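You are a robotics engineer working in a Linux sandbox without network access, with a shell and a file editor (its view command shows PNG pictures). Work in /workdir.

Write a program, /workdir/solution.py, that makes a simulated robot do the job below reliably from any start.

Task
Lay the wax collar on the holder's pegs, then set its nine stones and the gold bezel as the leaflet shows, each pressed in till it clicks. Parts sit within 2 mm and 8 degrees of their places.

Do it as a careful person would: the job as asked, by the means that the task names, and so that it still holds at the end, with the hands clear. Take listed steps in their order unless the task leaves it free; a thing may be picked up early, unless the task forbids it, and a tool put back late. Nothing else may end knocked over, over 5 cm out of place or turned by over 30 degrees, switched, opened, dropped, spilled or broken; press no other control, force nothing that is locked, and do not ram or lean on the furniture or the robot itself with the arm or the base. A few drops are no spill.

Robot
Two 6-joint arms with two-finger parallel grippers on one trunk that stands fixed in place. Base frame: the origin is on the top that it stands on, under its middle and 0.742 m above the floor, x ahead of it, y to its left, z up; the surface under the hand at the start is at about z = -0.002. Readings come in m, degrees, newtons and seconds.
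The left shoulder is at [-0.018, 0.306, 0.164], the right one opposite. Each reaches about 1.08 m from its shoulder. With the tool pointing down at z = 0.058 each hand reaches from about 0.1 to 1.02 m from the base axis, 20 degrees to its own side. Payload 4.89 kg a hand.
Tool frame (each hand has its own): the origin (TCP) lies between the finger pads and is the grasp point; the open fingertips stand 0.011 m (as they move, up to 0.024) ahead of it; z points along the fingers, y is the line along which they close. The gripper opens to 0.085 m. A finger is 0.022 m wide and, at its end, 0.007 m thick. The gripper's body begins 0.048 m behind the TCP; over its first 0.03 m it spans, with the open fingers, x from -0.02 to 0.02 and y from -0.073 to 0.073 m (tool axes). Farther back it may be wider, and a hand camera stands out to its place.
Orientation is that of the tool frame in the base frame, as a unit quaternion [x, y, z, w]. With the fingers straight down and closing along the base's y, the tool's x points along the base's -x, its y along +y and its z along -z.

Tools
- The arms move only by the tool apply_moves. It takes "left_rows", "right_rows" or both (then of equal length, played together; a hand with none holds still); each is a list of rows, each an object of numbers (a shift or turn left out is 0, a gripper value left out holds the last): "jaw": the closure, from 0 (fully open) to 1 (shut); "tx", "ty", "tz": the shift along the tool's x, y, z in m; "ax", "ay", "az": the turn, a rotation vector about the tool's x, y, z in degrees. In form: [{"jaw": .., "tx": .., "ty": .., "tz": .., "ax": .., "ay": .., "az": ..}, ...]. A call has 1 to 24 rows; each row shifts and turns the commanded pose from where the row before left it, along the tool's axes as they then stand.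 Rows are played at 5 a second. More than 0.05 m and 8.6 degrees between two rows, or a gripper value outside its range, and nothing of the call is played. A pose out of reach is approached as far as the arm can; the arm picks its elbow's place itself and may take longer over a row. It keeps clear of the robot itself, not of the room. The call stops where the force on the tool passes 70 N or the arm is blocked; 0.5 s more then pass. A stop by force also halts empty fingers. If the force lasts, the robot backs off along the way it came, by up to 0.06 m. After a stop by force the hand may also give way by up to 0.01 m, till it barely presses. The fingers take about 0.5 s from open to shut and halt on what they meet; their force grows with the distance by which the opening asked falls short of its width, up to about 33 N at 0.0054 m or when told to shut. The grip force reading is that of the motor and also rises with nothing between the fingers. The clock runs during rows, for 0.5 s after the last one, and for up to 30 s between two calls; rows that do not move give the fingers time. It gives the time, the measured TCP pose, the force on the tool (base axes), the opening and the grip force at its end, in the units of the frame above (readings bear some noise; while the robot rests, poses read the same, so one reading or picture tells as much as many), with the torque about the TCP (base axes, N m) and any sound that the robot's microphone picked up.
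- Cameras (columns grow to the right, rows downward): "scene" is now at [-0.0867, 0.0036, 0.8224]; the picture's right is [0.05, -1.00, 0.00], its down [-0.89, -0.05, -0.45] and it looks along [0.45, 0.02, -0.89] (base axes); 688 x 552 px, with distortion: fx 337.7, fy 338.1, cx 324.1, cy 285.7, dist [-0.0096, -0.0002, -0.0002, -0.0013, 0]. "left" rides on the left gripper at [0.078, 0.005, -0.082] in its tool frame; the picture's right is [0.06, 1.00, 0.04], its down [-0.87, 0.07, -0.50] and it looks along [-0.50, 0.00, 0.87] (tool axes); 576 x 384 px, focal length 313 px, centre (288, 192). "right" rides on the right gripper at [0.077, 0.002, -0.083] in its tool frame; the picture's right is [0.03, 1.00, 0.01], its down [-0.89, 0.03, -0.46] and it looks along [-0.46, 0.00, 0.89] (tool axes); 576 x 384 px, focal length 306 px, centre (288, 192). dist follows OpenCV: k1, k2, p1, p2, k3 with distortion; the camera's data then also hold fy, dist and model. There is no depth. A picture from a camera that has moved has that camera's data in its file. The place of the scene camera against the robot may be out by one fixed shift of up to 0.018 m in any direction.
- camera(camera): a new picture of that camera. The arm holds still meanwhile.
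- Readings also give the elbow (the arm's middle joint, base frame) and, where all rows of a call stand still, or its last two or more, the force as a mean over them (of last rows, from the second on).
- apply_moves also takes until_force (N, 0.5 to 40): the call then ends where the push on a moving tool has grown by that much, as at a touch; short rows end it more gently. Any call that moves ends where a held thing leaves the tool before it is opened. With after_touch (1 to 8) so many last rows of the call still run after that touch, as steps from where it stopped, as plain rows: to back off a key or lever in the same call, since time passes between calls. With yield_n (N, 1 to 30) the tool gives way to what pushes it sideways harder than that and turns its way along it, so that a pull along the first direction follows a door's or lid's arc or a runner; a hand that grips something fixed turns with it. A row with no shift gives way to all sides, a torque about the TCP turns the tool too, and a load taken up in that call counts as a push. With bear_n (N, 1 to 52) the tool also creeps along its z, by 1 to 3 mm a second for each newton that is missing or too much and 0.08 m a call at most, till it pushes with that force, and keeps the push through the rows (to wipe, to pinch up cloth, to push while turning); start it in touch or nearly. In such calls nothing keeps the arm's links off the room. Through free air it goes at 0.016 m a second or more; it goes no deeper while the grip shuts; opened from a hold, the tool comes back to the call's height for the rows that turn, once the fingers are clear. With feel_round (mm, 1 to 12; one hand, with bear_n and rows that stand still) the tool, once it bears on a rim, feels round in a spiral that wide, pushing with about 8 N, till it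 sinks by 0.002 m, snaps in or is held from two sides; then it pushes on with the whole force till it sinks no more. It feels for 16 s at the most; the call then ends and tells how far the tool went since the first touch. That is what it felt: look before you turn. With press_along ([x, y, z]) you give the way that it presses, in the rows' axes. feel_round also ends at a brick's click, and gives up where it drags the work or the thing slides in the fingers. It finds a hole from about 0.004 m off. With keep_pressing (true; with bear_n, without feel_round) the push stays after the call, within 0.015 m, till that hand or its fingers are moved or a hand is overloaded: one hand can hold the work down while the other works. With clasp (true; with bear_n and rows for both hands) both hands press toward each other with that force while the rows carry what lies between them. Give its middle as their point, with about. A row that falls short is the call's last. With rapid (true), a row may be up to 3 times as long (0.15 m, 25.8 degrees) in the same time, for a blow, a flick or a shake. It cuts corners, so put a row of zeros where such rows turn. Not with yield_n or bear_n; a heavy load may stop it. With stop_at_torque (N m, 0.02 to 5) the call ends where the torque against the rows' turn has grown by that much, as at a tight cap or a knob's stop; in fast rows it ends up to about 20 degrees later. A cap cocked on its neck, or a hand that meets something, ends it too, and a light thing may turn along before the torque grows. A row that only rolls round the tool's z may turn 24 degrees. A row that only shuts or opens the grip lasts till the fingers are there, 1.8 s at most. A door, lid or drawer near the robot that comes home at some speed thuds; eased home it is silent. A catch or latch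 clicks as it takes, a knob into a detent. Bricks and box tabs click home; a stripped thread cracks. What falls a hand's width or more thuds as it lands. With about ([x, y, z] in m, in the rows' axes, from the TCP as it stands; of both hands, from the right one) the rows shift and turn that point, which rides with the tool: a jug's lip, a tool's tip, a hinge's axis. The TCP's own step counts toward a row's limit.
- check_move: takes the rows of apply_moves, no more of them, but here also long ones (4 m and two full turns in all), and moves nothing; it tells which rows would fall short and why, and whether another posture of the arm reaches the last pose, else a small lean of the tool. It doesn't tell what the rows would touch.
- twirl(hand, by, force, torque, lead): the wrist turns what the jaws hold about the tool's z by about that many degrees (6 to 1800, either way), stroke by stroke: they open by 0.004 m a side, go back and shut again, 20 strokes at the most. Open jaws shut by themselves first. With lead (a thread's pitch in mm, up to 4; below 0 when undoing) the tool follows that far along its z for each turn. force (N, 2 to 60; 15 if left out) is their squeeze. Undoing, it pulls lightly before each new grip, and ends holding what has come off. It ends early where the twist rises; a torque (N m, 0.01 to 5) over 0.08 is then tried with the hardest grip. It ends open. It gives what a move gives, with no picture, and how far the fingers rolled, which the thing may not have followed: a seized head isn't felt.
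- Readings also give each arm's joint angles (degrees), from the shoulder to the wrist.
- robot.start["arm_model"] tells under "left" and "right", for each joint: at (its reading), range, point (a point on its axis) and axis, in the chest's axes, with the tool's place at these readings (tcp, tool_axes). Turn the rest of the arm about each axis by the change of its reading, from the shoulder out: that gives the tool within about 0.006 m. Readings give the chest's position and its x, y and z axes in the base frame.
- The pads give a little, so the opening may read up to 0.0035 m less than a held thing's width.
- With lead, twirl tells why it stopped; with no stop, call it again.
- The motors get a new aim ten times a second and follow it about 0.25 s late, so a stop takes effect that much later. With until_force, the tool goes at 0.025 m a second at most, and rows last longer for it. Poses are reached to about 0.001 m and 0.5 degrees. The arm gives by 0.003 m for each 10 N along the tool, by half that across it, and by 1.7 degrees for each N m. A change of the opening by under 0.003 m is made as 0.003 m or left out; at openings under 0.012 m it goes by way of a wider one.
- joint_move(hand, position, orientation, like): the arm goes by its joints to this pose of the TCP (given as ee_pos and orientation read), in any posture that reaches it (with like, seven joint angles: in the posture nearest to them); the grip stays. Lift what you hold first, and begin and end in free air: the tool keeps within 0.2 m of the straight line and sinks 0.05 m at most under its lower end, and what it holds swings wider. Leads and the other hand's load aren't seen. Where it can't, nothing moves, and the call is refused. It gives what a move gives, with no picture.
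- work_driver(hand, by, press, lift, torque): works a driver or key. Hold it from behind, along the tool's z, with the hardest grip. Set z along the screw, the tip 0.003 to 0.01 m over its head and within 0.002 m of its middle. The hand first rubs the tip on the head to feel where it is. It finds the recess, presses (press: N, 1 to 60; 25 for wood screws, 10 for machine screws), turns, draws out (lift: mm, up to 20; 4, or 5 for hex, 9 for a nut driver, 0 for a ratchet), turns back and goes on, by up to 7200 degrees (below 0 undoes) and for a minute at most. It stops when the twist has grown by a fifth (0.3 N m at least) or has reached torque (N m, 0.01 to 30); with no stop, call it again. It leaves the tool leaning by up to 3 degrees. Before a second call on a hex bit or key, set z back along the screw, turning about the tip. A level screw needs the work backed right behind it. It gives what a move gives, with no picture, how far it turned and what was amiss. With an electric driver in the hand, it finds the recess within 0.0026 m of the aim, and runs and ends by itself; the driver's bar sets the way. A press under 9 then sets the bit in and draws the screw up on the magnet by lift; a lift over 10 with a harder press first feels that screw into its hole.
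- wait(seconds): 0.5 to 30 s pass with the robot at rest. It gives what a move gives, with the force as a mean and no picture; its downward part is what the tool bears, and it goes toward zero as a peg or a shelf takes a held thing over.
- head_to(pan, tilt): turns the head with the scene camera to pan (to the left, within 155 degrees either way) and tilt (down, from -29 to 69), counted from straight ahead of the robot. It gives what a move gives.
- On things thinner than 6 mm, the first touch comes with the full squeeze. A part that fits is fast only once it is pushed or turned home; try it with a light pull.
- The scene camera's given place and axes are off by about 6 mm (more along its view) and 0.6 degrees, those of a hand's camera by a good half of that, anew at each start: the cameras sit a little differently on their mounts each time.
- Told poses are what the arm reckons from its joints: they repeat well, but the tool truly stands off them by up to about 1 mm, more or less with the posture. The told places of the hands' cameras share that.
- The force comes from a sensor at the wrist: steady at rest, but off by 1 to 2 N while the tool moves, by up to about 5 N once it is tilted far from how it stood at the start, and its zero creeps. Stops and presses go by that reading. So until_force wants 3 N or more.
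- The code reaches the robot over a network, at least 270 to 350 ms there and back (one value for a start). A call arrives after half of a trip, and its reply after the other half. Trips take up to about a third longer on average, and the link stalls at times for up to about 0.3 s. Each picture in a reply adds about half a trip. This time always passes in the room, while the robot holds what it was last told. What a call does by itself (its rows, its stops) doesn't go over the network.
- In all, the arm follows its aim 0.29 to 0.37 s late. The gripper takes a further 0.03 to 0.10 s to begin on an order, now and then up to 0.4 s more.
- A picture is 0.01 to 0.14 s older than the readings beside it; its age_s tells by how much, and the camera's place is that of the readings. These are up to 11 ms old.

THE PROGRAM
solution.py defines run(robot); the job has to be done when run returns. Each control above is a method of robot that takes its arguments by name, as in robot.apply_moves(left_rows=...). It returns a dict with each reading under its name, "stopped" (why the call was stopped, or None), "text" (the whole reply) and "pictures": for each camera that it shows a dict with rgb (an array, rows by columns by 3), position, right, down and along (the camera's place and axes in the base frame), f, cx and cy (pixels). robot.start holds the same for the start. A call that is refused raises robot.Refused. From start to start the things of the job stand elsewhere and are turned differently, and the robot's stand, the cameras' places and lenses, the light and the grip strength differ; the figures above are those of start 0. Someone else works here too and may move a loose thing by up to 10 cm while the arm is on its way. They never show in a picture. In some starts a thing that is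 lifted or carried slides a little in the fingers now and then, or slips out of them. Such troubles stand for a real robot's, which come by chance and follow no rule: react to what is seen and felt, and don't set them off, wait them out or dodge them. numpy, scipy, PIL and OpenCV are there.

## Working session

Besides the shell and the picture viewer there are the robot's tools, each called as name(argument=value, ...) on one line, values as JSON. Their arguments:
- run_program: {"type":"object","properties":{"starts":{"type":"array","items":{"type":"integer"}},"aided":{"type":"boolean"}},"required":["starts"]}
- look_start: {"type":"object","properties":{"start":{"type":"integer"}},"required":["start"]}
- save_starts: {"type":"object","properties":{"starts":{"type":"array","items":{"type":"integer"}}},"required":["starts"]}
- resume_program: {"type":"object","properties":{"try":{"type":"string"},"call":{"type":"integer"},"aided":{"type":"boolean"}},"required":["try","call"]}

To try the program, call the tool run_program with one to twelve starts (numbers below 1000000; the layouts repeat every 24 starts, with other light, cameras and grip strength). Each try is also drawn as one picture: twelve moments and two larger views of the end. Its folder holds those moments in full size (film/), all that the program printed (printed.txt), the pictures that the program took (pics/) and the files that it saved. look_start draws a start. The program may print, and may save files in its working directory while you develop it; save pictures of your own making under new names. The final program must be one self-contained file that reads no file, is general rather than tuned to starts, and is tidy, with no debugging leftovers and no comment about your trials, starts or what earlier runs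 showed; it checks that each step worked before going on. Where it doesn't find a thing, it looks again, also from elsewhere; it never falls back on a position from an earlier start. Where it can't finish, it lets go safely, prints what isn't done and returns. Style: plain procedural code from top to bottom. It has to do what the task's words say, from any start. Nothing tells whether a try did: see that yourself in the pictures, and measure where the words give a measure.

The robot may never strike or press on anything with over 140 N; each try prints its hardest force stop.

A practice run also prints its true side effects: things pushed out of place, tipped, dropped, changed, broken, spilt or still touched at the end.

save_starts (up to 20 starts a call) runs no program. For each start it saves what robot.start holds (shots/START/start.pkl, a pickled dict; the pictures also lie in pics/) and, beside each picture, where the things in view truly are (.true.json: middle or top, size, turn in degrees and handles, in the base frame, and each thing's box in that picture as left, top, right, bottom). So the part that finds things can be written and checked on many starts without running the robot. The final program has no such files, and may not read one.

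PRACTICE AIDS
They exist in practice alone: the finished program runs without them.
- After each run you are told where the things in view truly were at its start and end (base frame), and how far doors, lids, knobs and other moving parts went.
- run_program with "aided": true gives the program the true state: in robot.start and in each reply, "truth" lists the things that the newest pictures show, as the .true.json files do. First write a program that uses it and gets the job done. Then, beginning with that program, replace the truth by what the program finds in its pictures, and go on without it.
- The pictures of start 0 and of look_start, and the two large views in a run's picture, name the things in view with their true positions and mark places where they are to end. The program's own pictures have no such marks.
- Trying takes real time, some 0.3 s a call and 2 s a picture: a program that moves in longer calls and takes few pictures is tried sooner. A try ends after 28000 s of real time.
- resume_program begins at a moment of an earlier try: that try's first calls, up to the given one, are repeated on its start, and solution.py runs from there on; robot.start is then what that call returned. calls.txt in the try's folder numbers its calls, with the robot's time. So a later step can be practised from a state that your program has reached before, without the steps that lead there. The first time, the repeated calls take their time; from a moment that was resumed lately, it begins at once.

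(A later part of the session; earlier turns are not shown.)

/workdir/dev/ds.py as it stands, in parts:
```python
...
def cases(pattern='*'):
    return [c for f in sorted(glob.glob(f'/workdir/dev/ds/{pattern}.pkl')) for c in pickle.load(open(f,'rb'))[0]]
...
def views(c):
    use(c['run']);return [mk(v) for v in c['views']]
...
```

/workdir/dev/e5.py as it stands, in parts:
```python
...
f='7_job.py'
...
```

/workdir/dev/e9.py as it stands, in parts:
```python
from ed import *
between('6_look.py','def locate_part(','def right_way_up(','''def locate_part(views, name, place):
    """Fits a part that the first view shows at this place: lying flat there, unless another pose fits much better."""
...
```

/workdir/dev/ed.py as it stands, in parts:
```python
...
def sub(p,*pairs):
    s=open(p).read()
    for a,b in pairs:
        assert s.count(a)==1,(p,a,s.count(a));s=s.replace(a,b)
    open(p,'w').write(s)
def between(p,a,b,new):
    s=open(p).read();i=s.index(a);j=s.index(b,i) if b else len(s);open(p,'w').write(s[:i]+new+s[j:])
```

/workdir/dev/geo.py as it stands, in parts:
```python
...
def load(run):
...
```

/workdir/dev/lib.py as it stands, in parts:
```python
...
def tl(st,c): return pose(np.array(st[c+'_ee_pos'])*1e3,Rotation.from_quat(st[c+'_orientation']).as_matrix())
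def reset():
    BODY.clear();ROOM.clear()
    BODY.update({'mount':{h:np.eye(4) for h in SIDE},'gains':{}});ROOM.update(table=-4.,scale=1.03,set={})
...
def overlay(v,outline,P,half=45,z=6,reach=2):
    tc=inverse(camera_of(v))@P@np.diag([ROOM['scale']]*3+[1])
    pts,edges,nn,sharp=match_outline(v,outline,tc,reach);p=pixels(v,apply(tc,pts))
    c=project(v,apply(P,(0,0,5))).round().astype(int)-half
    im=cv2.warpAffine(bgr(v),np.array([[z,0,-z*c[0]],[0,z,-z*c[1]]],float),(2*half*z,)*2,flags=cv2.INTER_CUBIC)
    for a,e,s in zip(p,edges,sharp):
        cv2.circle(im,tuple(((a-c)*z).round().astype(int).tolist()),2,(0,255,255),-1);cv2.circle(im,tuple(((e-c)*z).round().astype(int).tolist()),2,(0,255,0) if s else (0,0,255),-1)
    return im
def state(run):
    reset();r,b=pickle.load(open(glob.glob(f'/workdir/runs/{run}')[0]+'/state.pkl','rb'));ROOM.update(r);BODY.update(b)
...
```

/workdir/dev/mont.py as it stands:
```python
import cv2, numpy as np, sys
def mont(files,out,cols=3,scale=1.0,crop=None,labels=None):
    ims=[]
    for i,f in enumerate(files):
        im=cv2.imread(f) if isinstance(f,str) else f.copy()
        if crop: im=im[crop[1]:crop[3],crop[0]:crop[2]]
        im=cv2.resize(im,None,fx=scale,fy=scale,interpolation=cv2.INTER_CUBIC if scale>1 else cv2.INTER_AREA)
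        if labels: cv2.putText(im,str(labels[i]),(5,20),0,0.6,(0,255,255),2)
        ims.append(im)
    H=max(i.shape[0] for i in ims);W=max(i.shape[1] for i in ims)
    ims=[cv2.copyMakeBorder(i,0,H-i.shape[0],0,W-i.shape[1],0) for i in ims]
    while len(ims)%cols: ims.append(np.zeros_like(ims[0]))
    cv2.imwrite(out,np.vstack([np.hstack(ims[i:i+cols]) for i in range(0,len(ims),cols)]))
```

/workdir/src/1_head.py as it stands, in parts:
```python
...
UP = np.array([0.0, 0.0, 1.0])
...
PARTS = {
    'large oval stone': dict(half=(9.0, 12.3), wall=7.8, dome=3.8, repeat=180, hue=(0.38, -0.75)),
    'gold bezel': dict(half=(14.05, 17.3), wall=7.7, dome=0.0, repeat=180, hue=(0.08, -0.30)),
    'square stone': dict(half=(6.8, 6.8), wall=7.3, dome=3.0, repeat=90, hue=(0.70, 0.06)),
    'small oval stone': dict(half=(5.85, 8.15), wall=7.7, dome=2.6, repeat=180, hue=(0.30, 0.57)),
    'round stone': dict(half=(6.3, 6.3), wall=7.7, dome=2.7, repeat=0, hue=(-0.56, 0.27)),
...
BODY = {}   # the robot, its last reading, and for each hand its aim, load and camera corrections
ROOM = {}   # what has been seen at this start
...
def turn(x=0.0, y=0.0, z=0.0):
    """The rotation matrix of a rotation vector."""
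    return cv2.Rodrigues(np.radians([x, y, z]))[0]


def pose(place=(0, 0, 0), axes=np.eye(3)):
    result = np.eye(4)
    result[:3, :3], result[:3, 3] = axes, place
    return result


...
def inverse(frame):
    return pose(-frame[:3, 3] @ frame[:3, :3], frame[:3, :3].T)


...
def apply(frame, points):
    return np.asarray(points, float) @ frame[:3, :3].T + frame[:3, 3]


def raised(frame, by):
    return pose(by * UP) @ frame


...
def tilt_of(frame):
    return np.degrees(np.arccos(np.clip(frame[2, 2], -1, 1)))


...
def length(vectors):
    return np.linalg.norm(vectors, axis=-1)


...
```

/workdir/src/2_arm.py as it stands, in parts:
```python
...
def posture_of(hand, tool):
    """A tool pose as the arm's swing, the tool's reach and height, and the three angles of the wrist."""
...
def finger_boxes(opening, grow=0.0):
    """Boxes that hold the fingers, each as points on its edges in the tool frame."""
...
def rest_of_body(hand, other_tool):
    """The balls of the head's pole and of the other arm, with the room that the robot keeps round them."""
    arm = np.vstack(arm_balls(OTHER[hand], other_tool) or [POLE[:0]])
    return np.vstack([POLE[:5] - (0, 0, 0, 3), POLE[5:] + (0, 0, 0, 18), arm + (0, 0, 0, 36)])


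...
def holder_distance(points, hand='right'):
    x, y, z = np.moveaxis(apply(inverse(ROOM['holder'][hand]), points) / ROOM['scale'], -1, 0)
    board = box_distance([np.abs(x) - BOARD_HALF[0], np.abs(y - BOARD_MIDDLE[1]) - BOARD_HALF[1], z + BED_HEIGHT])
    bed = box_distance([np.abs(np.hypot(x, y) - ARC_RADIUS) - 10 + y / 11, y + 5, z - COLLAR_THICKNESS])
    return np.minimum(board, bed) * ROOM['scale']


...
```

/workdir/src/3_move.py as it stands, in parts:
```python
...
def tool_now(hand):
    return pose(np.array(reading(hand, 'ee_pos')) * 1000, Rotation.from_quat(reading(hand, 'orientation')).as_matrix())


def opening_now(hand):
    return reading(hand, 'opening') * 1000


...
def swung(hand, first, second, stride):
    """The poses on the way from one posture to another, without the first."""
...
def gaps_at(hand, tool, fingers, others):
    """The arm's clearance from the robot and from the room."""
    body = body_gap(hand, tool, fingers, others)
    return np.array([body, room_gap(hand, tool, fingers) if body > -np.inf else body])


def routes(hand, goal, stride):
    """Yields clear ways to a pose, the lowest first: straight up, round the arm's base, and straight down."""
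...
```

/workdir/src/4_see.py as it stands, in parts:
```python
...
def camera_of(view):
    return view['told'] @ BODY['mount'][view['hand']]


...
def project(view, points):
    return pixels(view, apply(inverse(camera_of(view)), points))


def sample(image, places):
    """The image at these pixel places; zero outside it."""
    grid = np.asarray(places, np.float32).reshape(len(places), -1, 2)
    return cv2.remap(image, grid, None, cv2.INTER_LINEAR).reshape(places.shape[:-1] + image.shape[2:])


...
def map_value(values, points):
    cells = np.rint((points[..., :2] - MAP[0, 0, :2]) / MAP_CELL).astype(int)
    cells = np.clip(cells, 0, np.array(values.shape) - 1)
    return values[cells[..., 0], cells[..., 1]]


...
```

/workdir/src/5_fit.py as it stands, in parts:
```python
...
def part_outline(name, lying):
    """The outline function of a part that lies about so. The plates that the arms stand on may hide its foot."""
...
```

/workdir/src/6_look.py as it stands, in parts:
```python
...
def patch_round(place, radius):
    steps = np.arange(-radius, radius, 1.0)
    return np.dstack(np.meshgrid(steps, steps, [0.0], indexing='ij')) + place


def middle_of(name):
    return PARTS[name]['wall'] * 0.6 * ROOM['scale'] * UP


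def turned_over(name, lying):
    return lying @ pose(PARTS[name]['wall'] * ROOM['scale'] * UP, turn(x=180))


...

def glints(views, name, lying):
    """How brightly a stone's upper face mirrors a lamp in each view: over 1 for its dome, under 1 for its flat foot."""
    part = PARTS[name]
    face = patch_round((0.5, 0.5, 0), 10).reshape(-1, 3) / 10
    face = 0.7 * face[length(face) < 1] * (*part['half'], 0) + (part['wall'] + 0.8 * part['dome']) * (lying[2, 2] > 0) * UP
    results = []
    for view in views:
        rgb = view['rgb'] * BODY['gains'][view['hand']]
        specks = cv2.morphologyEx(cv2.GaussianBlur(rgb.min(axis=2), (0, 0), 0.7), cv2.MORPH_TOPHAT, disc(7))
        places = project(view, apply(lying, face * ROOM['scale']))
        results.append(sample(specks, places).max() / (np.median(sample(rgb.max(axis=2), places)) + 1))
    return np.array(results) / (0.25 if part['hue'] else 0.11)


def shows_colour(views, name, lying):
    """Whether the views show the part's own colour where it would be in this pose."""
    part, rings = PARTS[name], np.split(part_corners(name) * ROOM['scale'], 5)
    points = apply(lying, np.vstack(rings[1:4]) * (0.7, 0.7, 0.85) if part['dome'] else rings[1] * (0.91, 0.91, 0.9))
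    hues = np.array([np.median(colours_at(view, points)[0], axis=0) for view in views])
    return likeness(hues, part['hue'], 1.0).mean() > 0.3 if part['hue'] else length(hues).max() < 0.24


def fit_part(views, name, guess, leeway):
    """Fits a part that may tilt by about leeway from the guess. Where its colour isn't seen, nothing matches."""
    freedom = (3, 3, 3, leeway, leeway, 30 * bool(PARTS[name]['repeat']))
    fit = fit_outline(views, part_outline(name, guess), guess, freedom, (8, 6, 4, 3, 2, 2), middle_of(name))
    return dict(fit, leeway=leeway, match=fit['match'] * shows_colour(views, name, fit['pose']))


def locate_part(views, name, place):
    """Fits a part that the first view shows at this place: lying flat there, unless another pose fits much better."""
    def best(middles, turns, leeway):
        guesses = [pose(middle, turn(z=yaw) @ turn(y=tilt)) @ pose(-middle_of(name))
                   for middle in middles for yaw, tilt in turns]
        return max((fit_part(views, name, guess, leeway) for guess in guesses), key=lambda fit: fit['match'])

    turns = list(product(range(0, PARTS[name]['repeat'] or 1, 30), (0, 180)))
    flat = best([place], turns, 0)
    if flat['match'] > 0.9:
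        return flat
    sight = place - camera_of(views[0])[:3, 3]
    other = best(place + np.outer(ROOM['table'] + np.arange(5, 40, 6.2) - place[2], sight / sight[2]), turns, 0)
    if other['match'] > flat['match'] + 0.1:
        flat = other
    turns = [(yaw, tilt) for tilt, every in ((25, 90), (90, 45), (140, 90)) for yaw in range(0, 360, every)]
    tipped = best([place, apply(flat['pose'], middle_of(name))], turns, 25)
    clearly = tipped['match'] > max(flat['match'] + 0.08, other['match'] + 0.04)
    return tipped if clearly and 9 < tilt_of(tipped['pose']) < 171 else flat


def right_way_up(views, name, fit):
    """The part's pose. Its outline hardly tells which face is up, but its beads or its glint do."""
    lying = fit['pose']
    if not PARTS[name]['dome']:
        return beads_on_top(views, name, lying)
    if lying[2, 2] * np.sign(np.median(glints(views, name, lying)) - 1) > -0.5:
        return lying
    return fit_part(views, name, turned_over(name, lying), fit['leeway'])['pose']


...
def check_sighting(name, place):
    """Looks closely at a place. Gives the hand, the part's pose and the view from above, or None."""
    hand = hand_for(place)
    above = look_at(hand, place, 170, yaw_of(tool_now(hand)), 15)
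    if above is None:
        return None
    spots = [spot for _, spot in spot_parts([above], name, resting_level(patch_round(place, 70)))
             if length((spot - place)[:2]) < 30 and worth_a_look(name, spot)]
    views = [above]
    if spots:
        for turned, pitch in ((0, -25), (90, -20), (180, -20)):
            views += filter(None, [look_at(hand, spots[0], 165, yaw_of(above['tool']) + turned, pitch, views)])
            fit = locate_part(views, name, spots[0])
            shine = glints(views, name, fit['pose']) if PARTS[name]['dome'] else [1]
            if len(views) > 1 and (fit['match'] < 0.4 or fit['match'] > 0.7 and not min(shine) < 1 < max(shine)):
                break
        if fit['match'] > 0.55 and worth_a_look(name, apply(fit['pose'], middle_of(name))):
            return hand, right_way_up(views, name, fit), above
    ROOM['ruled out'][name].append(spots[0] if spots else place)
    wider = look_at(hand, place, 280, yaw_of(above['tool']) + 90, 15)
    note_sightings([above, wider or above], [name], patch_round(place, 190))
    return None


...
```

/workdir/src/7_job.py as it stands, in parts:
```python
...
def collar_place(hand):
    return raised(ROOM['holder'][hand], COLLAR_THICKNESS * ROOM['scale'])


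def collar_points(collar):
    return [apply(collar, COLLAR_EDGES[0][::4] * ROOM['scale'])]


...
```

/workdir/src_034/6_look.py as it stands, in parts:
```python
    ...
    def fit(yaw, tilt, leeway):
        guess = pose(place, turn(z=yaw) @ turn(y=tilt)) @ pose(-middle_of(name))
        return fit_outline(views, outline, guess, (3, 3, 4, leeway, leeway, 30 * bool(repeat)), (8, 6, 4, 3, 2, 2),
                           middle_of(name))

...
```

```bash
cd /workdir/dev && cat ed.py traced.txt && cat > e.py <<'E'
from ed import *
between('6_look.py','def glints(','def shows_colour(','''def doming(views, name, lying):
    """How unevenly a stone's upper face shines in each view: over 1 for its dome, under 1 for its flat foot."""
    part = PARTS[name]
    face = patch_round((0.5, 0.5, 0), 10).reshape(-1, 3) / 10
    face = 0.72 * face[length(face) < 1] * (*part['half'], 0)
    points = apply(lying, (face + part['wall'] * (lying[2, 2] > 0) * UP) * ROOM['scale'])
    light = np.log([sample(cv2.GaussianBlur(view['rgb'], (0, 0), 0.7), project(view, points)).mean(axis=1) + 6
                    for view in views]).T
    even = (face + UP) @ np.linalg.lstsq(face + UP, light, rcond=None)[0]
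    return (light - even).std(axis=0) / (0.055 if part['hue'] else 0.022)


''')
sub('6_look.py',("np.median(glints(views","np.median(doming(views"),("shine = glints(","shine = doming("),("its beads or its glint do","its beads or its shine do"))
E
python e.py; sed -i 's/glints/doming/' traced.txt; cat > u6.py <<'E'
from ds import *
R=pickle.load(open('u1.pkl','rb'))
U=[];D=[]
for r in R:
    if len(r['views'])<2: continue
    reset();ROOM.update(scale=r['scale'],table=r['table']);BODY.update(mount=r['mount'],gains=r['gains'])
    for P in (r['pose'],turned_over(r['name'],r['pose'])):
        g=doming(r['views'],r['name'],P);(U if r['tilt']<90 else D).append((np.median(g),g.round(1).tolist(),r['name']))
print(sorted(U)[:8]);print(sorted(D)[-8:])
E
python u6.py
```

```text
import os;os.chdir('/workdir/src')
def sub(p,*pairs):
    s=open(p).read()
    for a,b in pairs:
        assert s.count(a)==1,(p,a,s.count(a));s=s.replace(a,b)
    open(p,'w').write(s)
def between(p,a,b,new):
    s=open(p).read();i=s.index(a);j=s.index(b,i) if b else len(s);open(p,'w').write(s[:i]+new+s[j:])
find_leaflet spot_holder spot_collar measure_holder locate_collar look_at sweep locate_part check_sighting carry_collar take_collar lay_collar grip_lightly lower_until_touch take_part grip_as_seen put_in_seat press_home put_down set_part fit_outline spot_parts
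right_way_up glints height_error
[(np.float64(2.123852168175757), [2.7, 1.5], 'small round stone'), (np.float64(2.123852168175757), [2.7, 1.5], 'small round stone'), (np.float64(2.2099315433400237), [2.2, 2.2], 'round stone'), (np.float64(2.2099315433400237), [2.2, 2.2], 'round stone'), (np.float64(2.2461845375837775), [2.4, 2.0], 'round stone'), (np.float64(2.246184537583778), [2.4, 2.0], 'round stone'), (np.float64(2.25607812969519), [1.4, 3.1], 'small round stone'), (np.float64(2.2560781296951906), [1.4, 3.1], 'small round stone')]
[(np.float64(0.5511600897637818), [0.9, 0.2], 'large oval stone'), (np.float64(0.5511600897637818), [0.9, 0.2], 'large oval stone'), (np.float64(0.8895693166288353), [1.1, 0.7], 'large oval stone'), (np.float64(0.8895693166288354), [1.1, 0.7], 'large oval stone'), (np.float64(1.4539738423372301), [2.6, 0.3], 'round stone'), (np.float64(1.4539738423372304), [2.6, 0.3], 'round stone'), (np.float64(1.640210371505094), [2.9, 0.4], 'large oval stone'), (np.float64(1.6402103715050944), [2.9, 0.4], 'large oval stone')]
```

```bash
cd /workdir/runs/043_start130 && awk '$1>=75 && $1<=160' trace.txt | grep -v "open_to\|fit_outline" | cut -c1-200 | head -60; cd /workdir/dev; cat > tr.py <<'E'
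"""tr.py RUN NAME n0 n1: true places"""
import pickle,sys,glob
L=pickle.load(open(glob.glob('/workdir/runs/'+sys.argv[1])[0]+'/log.pkl','rb'));seen=set()
for i,l in enumerate(L):
    if isinstance(l[2],dict) and l[2].get('truth'):
        for t in l[2]['truth']:
            k=(*[round(x*1e3) for x in t['centre']],'y%d'%t['yaw'],'t%d'%t.get('tilt',0))
            if t['name']==sys.argv[2] and k not in seen:
                seen.add(k)
                if int(sys.argv[3])<=i<=int(sys.argv[4]): print(i,*k,end=' | ')
print()
E
python tr.py 043_start142 "round stone" 270 390
```

```text
  75 spot_parts((20) large oval stone [..]) -> (18)
  75 spot_parts((20) gold bezel [..]) -> (18)
  75 spot_parts((20) square stone [..]) -> (12)
  75 spot_parts((20) small oval stone [..]) -> ((0.85 [346.0, -124.0, 7.5]) (0.82 [176.0, 256.0, 7.5]))
  75 spot_parts((20) round stone [..]) -> ((0.51 [396.0, 80.0, 7.5]) (0.51 [338.0, -300.0, 7.5]) (0.15 [170.0, 390.0, 7.5]) (0.13 [566.0, 712.0, 7.5]) (0.13 [168.0, 334.0, 7.5]))
  75 spot_parts((20) small round stone [..]) -> (37)
  75 lay_collar(<289.4 388.2 12.0 y-102.0 t0.0>) -> <-0.2 0.2 0.0 y0.1 t0.0>
  75  locate_collar(right <289.4 388.2 12.0 y-102.0 t0.0>) -> <296.8 386.7 17.4 y-101.9 t0.3>
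  75   look_at(right [235.61, 399.66, 12.0] 200 8.00 -3) -> view
  75    travel(right <251.6 395.1 124.5 y28.0 t3.0>) -> True | <251.3 395.2 124.2 y28.1 t2.9> F[0.6, -0.5, 0.6] op0.0 g60.6  
  78   look_at(right [235.61, 399.66, 12.0] 200 148.00 -3) -> view
  78    travel(right <233.3 414.8 124.9 y148.0 t3.0>) -> True | <233.2 415.3 124.2 y148.1 t2.8> F[0.6, -0.4, 0.3] op0.0 g61.0  
  81   spot_collar((view view) 12.00) -> <295.3 387.8 12.0 y-102.0 t0.0>
  82  travel(right <209.0 354.5 61.8 y-69.9 t0.3>) -> True | <208.7 354.2 61.6 y-69.9 t0.3> F[-0.2, -0.3, 0.5] op44.4 g0.1  
  85   glide(right <209.0 354.5 61.8 y-69.9 t0.3>) -> True | <208.7 354.2 61.6 y-69.9 t0.3> F[-0.2, -0.3, 0.5] op44.4 g0.1  
  86  take_collar(right <296.8 386.7 17.4 y-101.9 t0.3> <0.0 93.6 19.0 y32.0 t0.0> 37.60) -> True
  86   glide(right <209.0 354.5 44.8 y-69.9 t0.3> 8.00) -> True | <208.9 354.7 45.2 y-69.9 t0.3> F[0.4, -0.3, 0.2] op44.4 g0.1  
  88   lower_until_touch(right <209.0 354.5 36.8 y-69.9 t0.3> 2) -> -1.24
  88    glide(right <209.0 354.5 34.8 y-69.9 t0.3> 1.50 until_force=3) -> True | <209.0 354.8 35.6 y-69.9 t0.3> F[-0.3, 0.0, 0.4] op44.4 g0.0  
  89   glide(right <209.0 354.6 36.3 y-69.9 t0.3>) -> True | <209.0 354.7 36.6 y-69.9 t0.3> F[0.1, -0.4, 0.4] op44.4 g0.2  
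  90   grip_lightly(right 37.60) -> True
  99  glide(right <234.0 354.7 36.5 y-69.9 t0.3> 2.00 until_force=5) -> True | <234.2 353.5 36.5 y-69.9 t0.3> F[0.4, 0.1, 0.3] op37.2 g2.8  
 101  glide(right <234.5 353.6 66.5 y-69.9 t0.3> 8.00) -> True | <234.2 353.8 66.0 y-69.9 t0.3> F[-0.2, -0.3, 0.0] op44.9 g0.1  
 102  locate_collar(right <322.0 385.5 17.4 y-101.9 t0.3>) -> <321.4 386.2 17.4 y-101.8 t0.3>
 102   look_at(right [268.22, 396.75, 17.57] 200 -171.85 -3) -> view
 103    travel(right <257.2 406.6 130.3 y-171.9 t3.0>) -> True | <257.8 406.8 130.7 y-172.0 t3.2> F[0.6, -0.6, 0.0] op0.0 g59.4  
 108   look_at(right [268.22, 396.75, 17.57] 200 -31.85 -3) -> view
 108    travel(right <270.5 381.6 130.1 y-31.9 t3.0>) -> True | <270.4 382.2 130.9 y-31.9 t2.9> F[0.2, -0.2, 0.6] op0.0 g59.8  
 112   spot_collar((view view) 17.35) -> <321.3 385.8 17.4 y-102.0 t0.0>
 113  travel(right <229.8 405.4 61.8 y-101.8 t0.3>) -> True | <229.6 405.0 62.0 y-101.9 t0.2> F[0.2, -0.1, 0.7] op47.5 g0.1  
 115  take_collar(right <321.4 386.2 17.4 y-101.8 t0.3> <0.0 93.6 19.0 y-0.0 t0.0> 40.65) -> True
 115   glide(right <229.8 405.4 44.8 y-101.8 t0.3> 8.00) -> True | <229.8 405.6 44.9 y-101.9 t0.2> F[0.1, -0.2, 0.6] op47.5 g0.1  
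 117   lower_until_touch(right <229.8 405.4 36.8 y-101.8 t0.3> 2) -> -1.34
 117    glide(right <229.8 405.4 34.8 y-101.8 t0.3> 1.50 until_force=3) -> True | <229.8 405.5 35.5 y-101.9 t0.5> F[0.7, -0.6, 0.7] op47.5 g0.0  
 118   glide(right <229.8 405.4 36.2 y-101.9 t0.4>) -> True | <229.8 405.5 35.5 y-101.9 t0.5> F[0.5, -0.6, 0.8] op47.5 g0.0  
 119   grip_lightly(right 40.65) -> True
 124  carry_collar(right <0.2 93.9 17.9 y-0.1 t0.4>) -> <321.5 386.2 17.3 y-101.8 t0.0>
 124   glide(right <229.8 405.4 51.8 y-101.9 t0.4> 3.00) -> True | <230.0 405.7 51.9 y-101.9 t0.7> F[0.3, -0.4, -0.1] op40.8 g3.9  
 125   travel(right <236.1 139.3 71.7 y-94.7 t0.4> stride=20.00) -> False | <230.0 405.7 51.9 y-101.9 t0.7> F[0.3, -0.4, -0.1] op40.8 g3.9  
 126   travel(right <236.1 139.3 71.7 y-94.7 t0.4> stride=20.00) -> False | <230.0 405.7 51.9 y-101.9 t0.7> F[0.3, -0.4, -0.1] op40.8 g3.9  
 127   travel(right <236.1 139.3 71.7 y-94.7 t0.4> stride=20.00) -> False | <230.0 405.7 51.9 y-101.9 t0.7> F[0.3, -0.4, -0.1] op40.8 g3.9  
 128   travel(right <236.1 139.3 71.7 y-94.7 t0.4> stride=20.00) -> False | <230.0 405.7 51.9 y-101.9 t0.7> F[0.3, -0.4, -0.1] op40.8 g3.9  
 129   lower_until_touch(right <229.9 405.5 51.8 y-101.9 t0.5> 51.90) -> -15.63
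 129    glide(right <229.9 405.5 -0.1 y-101.9 t0.5> 1.50 until_force=3) -> False | <229.8 405.4 36.2 y-101.9 t0.7> F[0.2, -0.6, 1.2] op40.8 g3.9  nd): the force on the tool changed by as much as
 131  glide(right <230.4 405.6 66.2 y-101.9 t0.5> 8.00) -> True | <229.7 405.4 66.1 y-101.9 t0.7> F[0.1, -0.9, 0.0] op48.4 g0.0  
 132  locate_collar(right <321.5 386.2 17.3 y-101.8 t0.0>) -> <321.0 386.1 17.2 y-101.9 t0.3>
 132   look_at(right [267.64, 397.45, 17.31] 200 -171.84 -3) -> view
 133    travel(right <256.5 407.4 129.9 y-171.8 t3.0>) -> True | <256.5 407.5 129.4 y-171.7 t2.9> F[0.5, -0.4, 0.1] op0.0 g60.0  
 136     glide(right <256.5 407.4 129.9 y-171.8 t3.0>) -> True | <256.5 407.5 129.4 y-171.7 t2.9> F[0.5, -0.4, 0.1] op0.0 g60.0  
 138   look_at(right [267.64, 397.45, 17.31] 200 -31.84 -3) -> view
 138    travel(right <269.6 382.2 130.1 y-31.8 t3.0>) -> True | <269.1 382.4 129.5 y-32.0 t3.1> F[0.6, -0.5, 0.3] op0.0 g60.7  
 142   spot_collar((view view) 17.30) -> <321.3 385.8 17.3 y-102.0 t0.0>
 143  travel(right <229.4 405.4 61.7 y78.1 t0.3>) -> True | <229.3 405.4 61.3 y78.1 t0.5> F[0.2, 0.1, 0.3] op47.3 g0.1  
 145  take_collar(right <321.0 386.1 17.2 y-101.9 t0.3> <-0.0 -93.6 19.0 y180.0 t0.0> 40.65) -> True
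 145   glide(right <229.4 405.4 44.7 y78.1 t0.3> 8.00) -> True | <229.2 405.8 44.6 y78.1 t0.5> F[0.8, -0.5, 0.3] op47.3 g0.0  
 147   lower_until_touch(right <229.4 405.4 36.7 y78.1 t0.3> 2) -> -1.74
 147    glide(right <229.4 405.4 34.7 y78.1 t0.3> 1.50 until_force=3) -> True | <229.4 405.6 35.0 y78.1 t0.5> F[0.6, -0.5, 0.5] op47.3 g0.0  
 148   glide(right <229.4 405.5 35.8 y78.1 t0.4>) -> True | <229.4 405.9 36.2 y78.1 t0.5> F[0.6, -0.1, 0.4] op47.3 g0.1  
 149   grip_lightly(right 40.65) -> True
 150  carry_collar(right <0.4 -93.8 18.9 y180.0 t0.3>) -> <329.5 132.5 33.0 y-94.3 t0.0>
287 439 -161 25 y139 t0 | 288 438 -161 25 y139 t0 | 289 222 -48 66 y140 t19 | 290 222 -48 14 y140 t19 | 291 222 -48 1 y140 t19 | 292 222 -50 0 y139 t0 | 310 222 -50 25 y139 t0 | 312 222 -48 65 y140 t10 | 313 222 -48 13 y140 t10 | 314 222 -48 1 y140 t10 | 315 221 -50 0 y139 t0 | 332 221 -49 0 y139 t0 | 333 221 -50 25 y139 t0 | 335 222 -48 65 y140 t18 | 336 223 -48 15 y140 t18 | 337 223 -48 1 y140 t18 | 338 222 -48 0 y139 t0 | 355 221 -48 0 y139 t0 | 356 221 -48 25 y139 t0 | 358 223 -48 66 y140 t19 | 359 223 -48 15 y140 t19 | 360 223 -48 1 y140 t19 | 379 221 -50 24 y139 t0 | 381 345 -118 49 y49 t0 | 383 345 -118 39 y49 t0 | 384 345 -118 33 y49 t0 | 385 344 -118 32 y49 t0 | 
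```

```bash
cd /workdir/dev; cat q4.py; awk '$1>=270 && $1<=380' ../runs/043_start142/trace.txt | grep "locate_part\|check_sight" | cut -c1-200; python q4.py 043_142_271 043_142_293 043_142_339
```

```text
from ds import *
R={(r['run'],r['n']):r for r in pickle.load(open('p3.pkl','rb'))};O={(r['run'],r['n']):r for r in pickle.load(open('p2.pkl','rb'))}
ims=[]
for a in sys.argv[1:]:
    run,s,n=a.split('_');k=(f'{run}_start{s}',int(n));c=[c for c in cases(k[0]) if c['n']==k[1]][0]
    V=views(c);name=c['name'];d=[unit(camera_of(v)[:3,3]-c['spot']) for v in V]
    print(a,c['true']['centre'],c['true']['foot_top_z'],R[k]['P'][:3,3],O[k]['fit']['pose'][:3,3],tilt_of(O[k]['fit']['pose']).round(),np.round(d,2).tolist())
    ims+=[overlay(v,part_outline(name,P),P,45,3) for P in (R[k]['P'],O[k]['fit']['pose']) for v in V[:2]]
mont(ims,'../view/a.png',4,1)
 271  check_sighting(round stone [440.0, -160.0, 2.18]) -> (right <438.9 -158.4 -6.9 y-4.3 t19.0> view)
 278   locate_part((view view) round stone [440.0, -160.0, 2.18]) -> {pose:<438.9 -158.4 -6.9 y-4.3 t19.0> scale:1.01 match:0.95 leeway:25}
 294  check_sighting(round stone [222.0, -48.0, -0.32]) -> (right <222.1 -48.9 -6.4 y-174.3 t10.5> view)
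 301   locate_part((view view) round stone [221.0, -48.0, 2.18]) -> {pose:<222.0 -50.3 0.3 y6.0 t15.4> scale:1.01 match:0.94 leeway:25}
 317  check_sighting(round stone [222.0, -48.0, -0.32]) -> (right <221.9 -47.1 -7.2 y-175.2 t18.0> view)
 324   locate_part((view view) round stone [221.0, -47.0, 2.18]) -> {pose:<221.9 -47.1 -7.2 y-175.2 t18.0> scale:1.01 match:0.95 leeway:25}
 340  check_sighting(round stone [222.0, -48.0, -0.32]) -> (right <222.6 -45.6 -6.8 y-174.7 t19.4> view)
 347   locate_part((view view) round stone [222.0, -46.0, 2.18]) -> {pose:<222.6 -45.6 -6.8 y-174.7 t19.4> scale:1.01 match:0.94 leeway:25}
 363  check_sighting(round stone [222.0, -48.0, -0.32]) -> (right <221.4 -49.5 -6.3 y-180.0 t0.0> view)
 370   locate_part((view view) round stone [220.0, -50.0, 2.18]) -> {pose:<221.4 -49.5 1.8 y-0.0 t0.0> scale:1.01 match:0.91 leeway:0}Traceback (most recent call last):
  File "/workdir/dev/q4.py", line 7, in <module>
    print(a,c['true']['centre'],c['true']['foot_top_z'],R[k]['P'][:3,3],O[k]['fit']['pose'][:3,3],tilt_of(O[k]['fit']['pose']).round(),np.round(d,2).tolist())
                                                        ~^^^
KeyError: ('043_start142', 271)
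```

View /workdir/view/a.png

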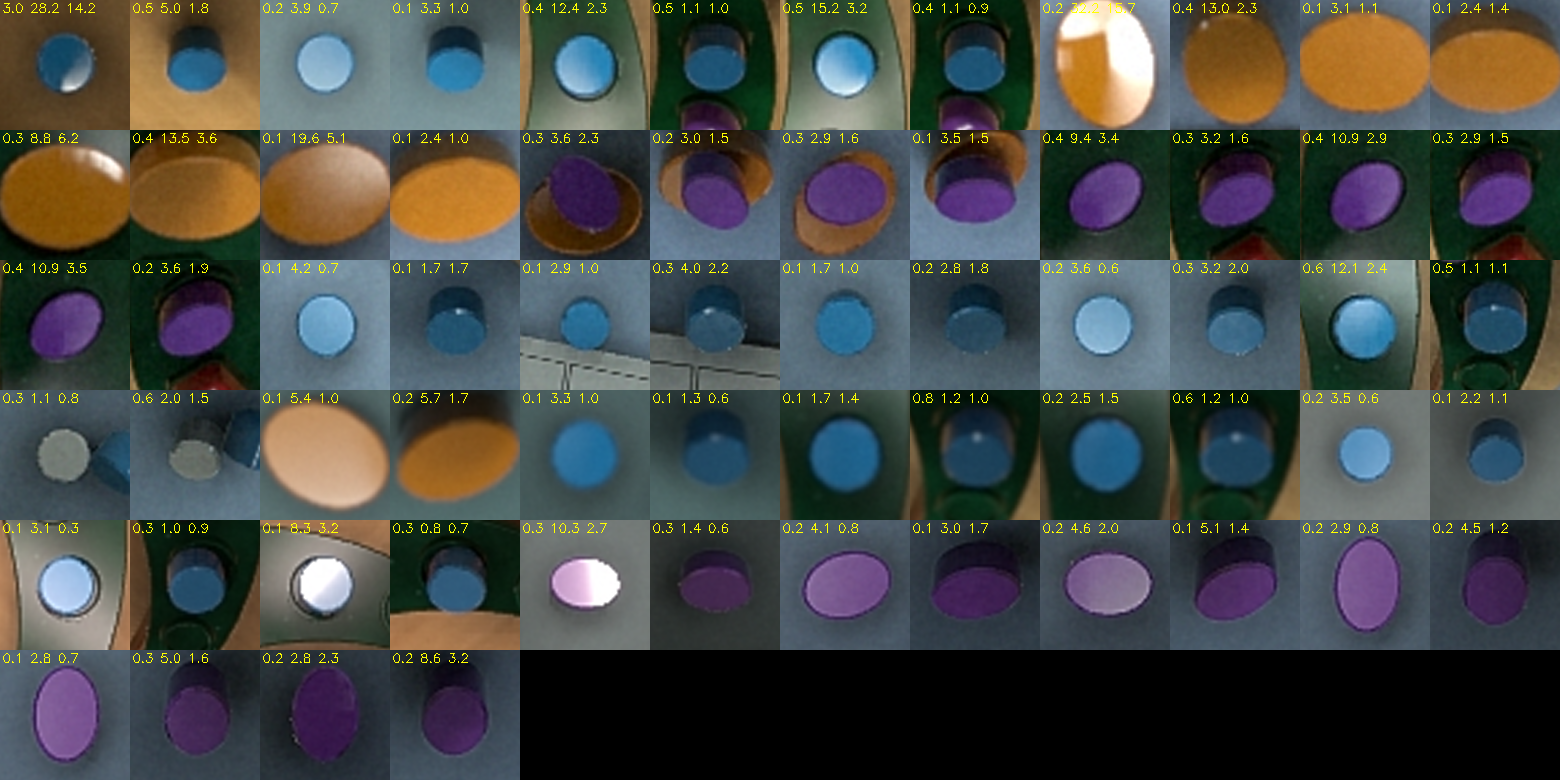

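```bash
cd /workdir/dev; cat > q4.py <<'E'
"""q4.py RUN_START_N..: flat fit and chosen fit"""
from ds import *
ims=[]
for a in sys.argv[1:]:
    run,s,n=a.split('_');k=(f'{run}_start{s}',int(n));c=min(cases(k[0]),key=lambda c:abs(c['n']-k[1]))
    V=views(c);name=c['name'];F=locate_part(V,name,c['spot'])
    G=max((fit_part(V,name,pose(c['spot'],turn(z=y))@pose(-middle_of(name)),0) for y in range(0,PARTS[name]['repeat'] or 1,30)),key=lambda f:f['match'])
    print(a,c['true']['centre'],c['true']['tilt'],ROOM['table'].round(1),*[(f['pose'][:3,3],tilt_of(f['pose']).round(),f['match'].round(2)) for f in (G,F)])
    ims+=[overlay(v,part_outline(name,f['pose']),f['pose'],28,6) for f in (G,F) for v in V[:2]]
mont(ims,'../view/a.png',4,1)
E
python q4.py 043_142_271 043_142_340 && echo done
```

```text
043_142_271 [0.439, -0.161, 0.0] 0 -5.3 (array([ 438.83, -160.63,   -6.2 ]), np.float64(0.0), np.float64(0.86)) (array([ 438.84, -160.61,    1.86]), np.float64(180.0), np.float64(0.87))
043_142_340 [0.222, -0.048, 0.0] 0 -5.3 (array([221.59, -47.67,  -6.13]), np.float64(0.0), np.float64(0.84)) (array([222.63, -45.63,  -6.82]), np.float64(19.0), np.float64(0.94))
done
```

View /workdir/view/a.png

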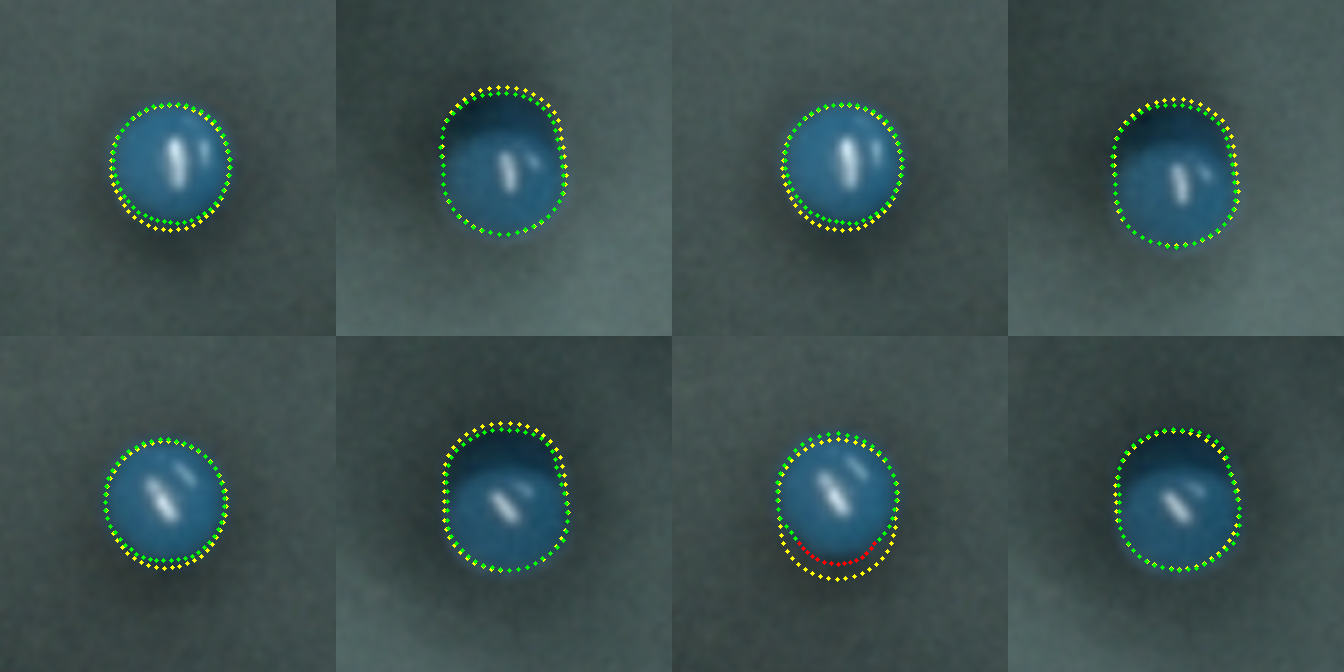

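```bash
cd /workdir/dev; cat > u7.py <<'E'
from ds import *
from multiprocessing import Pool
def one(c):
    views_=views(c);name=c['name'];place=c['spot']
    def best(middles, turns, leeway):
        guesses = [pose(middle, turn(z=yaw) @ turn(y=tilt)) @ pose(-middle_of(name)) for middle in middles for yaw, tilt in turns]
        return max((fit_part(views_, name, guess, leeway) for guess in guesses), key=lambda fit: fit['match'])
    turns = list(product(range(0, PARTS[name]['repeat'] or 1, 30), (0, 180)))
    flat = best([place], turns, 0)
    if flat['match']>.9 and c['true']['tilt']<5: return None
    sight = place - camera_of(views_[0])[:3, 3]
    other = best(place + np.outer(ROOM['table'] + np.arange(5, 40, 6.2) - place[2], sight / sight[2]), turns, 0)
    if other['match'] > flat['match'] + 0.1: flat = other
    turns = [(yaw, tilt) for tilt, every in ((25, 90), (90, 45), (140, 90)) for yaw in range(0, 360, every)]
    tipped = best([place, apply(flat['pose'], middle_of(name))], turns, 25)
    return dict(id=c['run'][:4]+c['run'][9:]+'_%d'%c['n'],name=name,true=c['true']['tilt'],flat=flat['match'],other=other['match'],tip=tipped['match'],tilt=tilt_of(tipped['pose']),nv=len(views_),hd=holder_distance(place),open=map_value(ROOM['open'],place))
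if __name__=='__main__':
    cv2.setNumThreads(1)
    C=[c for c in cases() if c['fitted'] and c['dist']<8 and len(c['views'])>1 and not(c['run']=='034_start19' and c['n']>1060) and not(c['run']=='034_start4' and 200<c['n']<345)]
    R=[r for r in Pool(2).map(one,C,chunksize=10) if r];pickle.dump(R,open('u7.pkl','wb'));print(len(C),len(R))
    f=lambda r:'%s %s T%d f%.2f o%.2f t%.2f/%d v%d hd%d'%(r['id'],r['name'][:7],r['true'],r['flat'],r['other'],r['tip'],r['tilt'],r['nv'],r['hd'])
    print('false tips');print(*[f(r) for r in R if not 5<r['true']<170 and r['tip']>r['flat']+.05 and 9<r['tilt']<171],sep='\n')
    print('true tips');print(*[f(r) for r in sorted(R,key=lambda r:r['tip']-r['flat']) if 5<r['true']<170 and r['tip']<r['flat']+.22],sep='\n')
E
time python u7.py
```

```text
647 293
false tips
028_14_233 square  T0 f0.82 o0.82 t0.88/11 v2 hd82
028_8_298 round s T0 f0.87 o0.88 t0.94/19 v2 hd126
034_16_503 round s T180 f0.71 o0.71 t0.79/164 v2 hd5
034_17_173 large o T180 f0.66 o0.71 t0.79/12 v2 hd61
034_17_231 large o T180 f0.73 o0.73 t0.81/13 v2 hd5
034_17_289 large o T180 f0.67 o0.71 t0.77/170 v2 hd67
034_17_313 large o T180 f0.74 o0.75 t0.83/14 v2 hd64
034_17_370 large o T180 f0.65 o0.65 t0.78/167 v2 hd5
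034_18_323 small o T0 f0.88 o0.88 t0.93/9 v2 hd73
034_18_622 round s T180 f0.77 o0.78 t0.86/169 v2 hd5
034_18_1599 small r T180 f0.66 o0.69 t0.86/167 v2 hd49
034_19_750 round s T180 f0.76 o0.76 t0.88/168 v2 hd20
034_19_966 round s T180 f0.00 o0.00 t0.59/92 v2 hd5
034_21_158 large o T0 f0.65 o0.65 t0.79/158 v2 hd5
034_21_506 round s T0 f0.84 o0.84 t0.90/10 v2 hd5
034_22_392 small o T0 f0.88 o0.89 t0.95/165 v2 hd290
034_22_420 round s T0 f0.86 o0.86 t0.93/19 v2 hd27
034_22_468 round s T0 f0.73 o0.74 t0.85/10 v2 hd5
034_22_482 round s T0 f0.83 o0.83 t0.90/21 v2 hd5
034_4_393 small o T180 f0.76 o0.77 t0.83/17 v2 hd53
034_4_824 small o T0 f0.85 o0.85 t0.93/169 v2 hd55
042_115_192 square  T0 f0.79 o0.79 t0.86/10 v2 hd148
042_115_363 round s T0 f0.86 o0.86 t0.95/13 v2 hd56
042_115_379 round s T0 f0.88 o0.88 t0.93/17 v2 hd56
043_126_242 small o T0 f0.80 o0.80 t0.89/24 v2 hd59
043_126_368 round s T0 f0.88 o0.88 t0.96/159 v2 hd194
043_141_218 square  T0 f0.84 o0.85 t0.90/169 v2 hd109
043_142_294 round s T0 f0.84 o0.84 t0.94/164 v2 hd50
043_142_317 round s T0 f0.86 o0.86 t0.95/20 v2 hd50
043_142_340 round s T0 f0.85 o0.85 t0.94/19 v2 hd49
043_143_246 small o T0 f0.90 o0.90 t0.97/16 v2 hd85
true tips
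042_115_329 round s T141 f0.00 o0.00 t0.00/13 v5 hd142
034_21_1178 small r T43 f0.58 o0.58 t0.62/20 v4 hd63
034_22_321 square  T17 f0.73 o0.73 t0.78/23 v2 hd5
034_18_1547 small r T90 f0.75 o0.75 t0.80/0 v2 hd51
034_21_1198 small r T43 f0.47 o0.47 t0.54/30 v4 hd63
034_21_1081 small r T90 f0.78 o0.78 t0.88/91 v2 hd70
034_19_530 square  T20 f0.72 o0.72 t0.83/24 v2 hd5
034_4_991 round s T141 f0.42 o0.45 t0.53/23 v4 hd4
034_19_500 square  T21 f0.61 o0.61 t0.73/25 v2 hd5
027_0_610 small r T90 f0.76 o0.77 t0.88/81 v2 hd72
034_18_476 round s T140 f0.56 o0.56 t0.70/42 v2 hd7
034_22_164 gold be T146 f0.59 o0.59 t0.75/165 v2 hd13
034_21_1035 small r T90 f0.51 o0.52 t0.68/93 v4 hd9
034_19_515 square  T20 f0.65 o0.65 t0.83/22 v2 hd5
034_16_626 round s T90 f0.63 o0.64 t0.82/92 v2 hd41
034_16_797 small r T90 f0.56 o0.56 t0.75/94 v3 hd4
043_143_431 small r T90 f0.73 o0.73 t0.93/86 v4 hd197
034_18_1531 small r T90 f0.66 o0.66 t0.87/93 v2 hd52
real	3m48.832s
user	7m28.739s
sys	0m3.054s
```

```bash
cd /workdir/dev; cat > e.py <<'E'
from ed import *
sub('6_look.py',("""    clearly = tipped['match'] > max(flat['match'] + 0.08, other['match'] + 0.04)
""","""    unlikely = abs(tipped['pose'][2, 2]) > 0.87 and holder_distance(place) > 15
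    clearly = tipped['match'] > max(flat['match'] + (0.2 if unlikely else 0.08), other['match'] + 0.04)
"""))
E
python e.py; cat > u8.py <<'E'
from lib import *
run='043_start130';state(run);L=pickle.load(open(f'/workdir/runs/{run}/log.pkl','rb'));BODY['reading']=L[124][2];h='right'
BODY['aim'][h]=tool_now(h);collar=pose((321.4,386.2,17.4),turn(z=-101.8));grip=inverse(tl(L[123][2],h))@collar;BODY['load']=collar_points(grip)
goal=raised(collar_place(h)@inverse(grip),20)
fingers=np.vstack(finger_boxes(opening_now(h))+BODY['load']);others=rest_of_body(h,tool_now('left'))
for T in [raised(tool_now(h),k) for k in (0,20,40,80,130)]+[raised(goal,k) for k in (0,20,110)]: print(gaps_at(h,T,fingers,others),posture_of(h,T))
for T in swung(h,posture_of(h,raised(tool_now(h),40)),posture_of(h,raised(goal,20)),40): print(gaps_at(h,T,fingers,others),T[:3,3])
print(len(list(routes(h,goal,20))))
E
python u8.py
```

```text
[ 5.93 40.21] [ 69.05 831.9   51.9    0.32   0.58 170.98]
[ 7.12 51.2 ] [ 69.05 831.9   71.9    0.32   0.58 170.98]
[ 6.   66.53] [ 69.05 831.9   91.9    0.32   0.58 170.98]
[ 6.14 96.83] [ 69.05 831.9  131.9    0.32   0.58 170.98]
[ 11.75 140.91] [ 69.05 831.9  181.9    0.32   0.58 170.98]
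[126.32  16.9 ] [ 59.12 570.5   72.11   0.48   0.46 153.82]
[132.9  36.8] [ 59.12 570.5   92.11   0.48   0.46 153.82]
[160.29 126.73] [ 59.12 570.5  182.11   0.48   0.46 153.82]
[18.46 45.38] [235.57 371.54  91.93]
[31.57 39.85] [239.75 337.55  91.95]
[50.83 39.87] [242.54 303.76  91.98]
[69.25 39.89] [243.95 270.21  92.  ]
[85.19 36.64] [244.01 236.96  92.03]
[100.51  36.58] [242.72 204.05  92.06]
[117.04  36.6 ] [240.09 171.51  92.08]
[132.9  36.8] [236.15 139.39  92.11]
7
```

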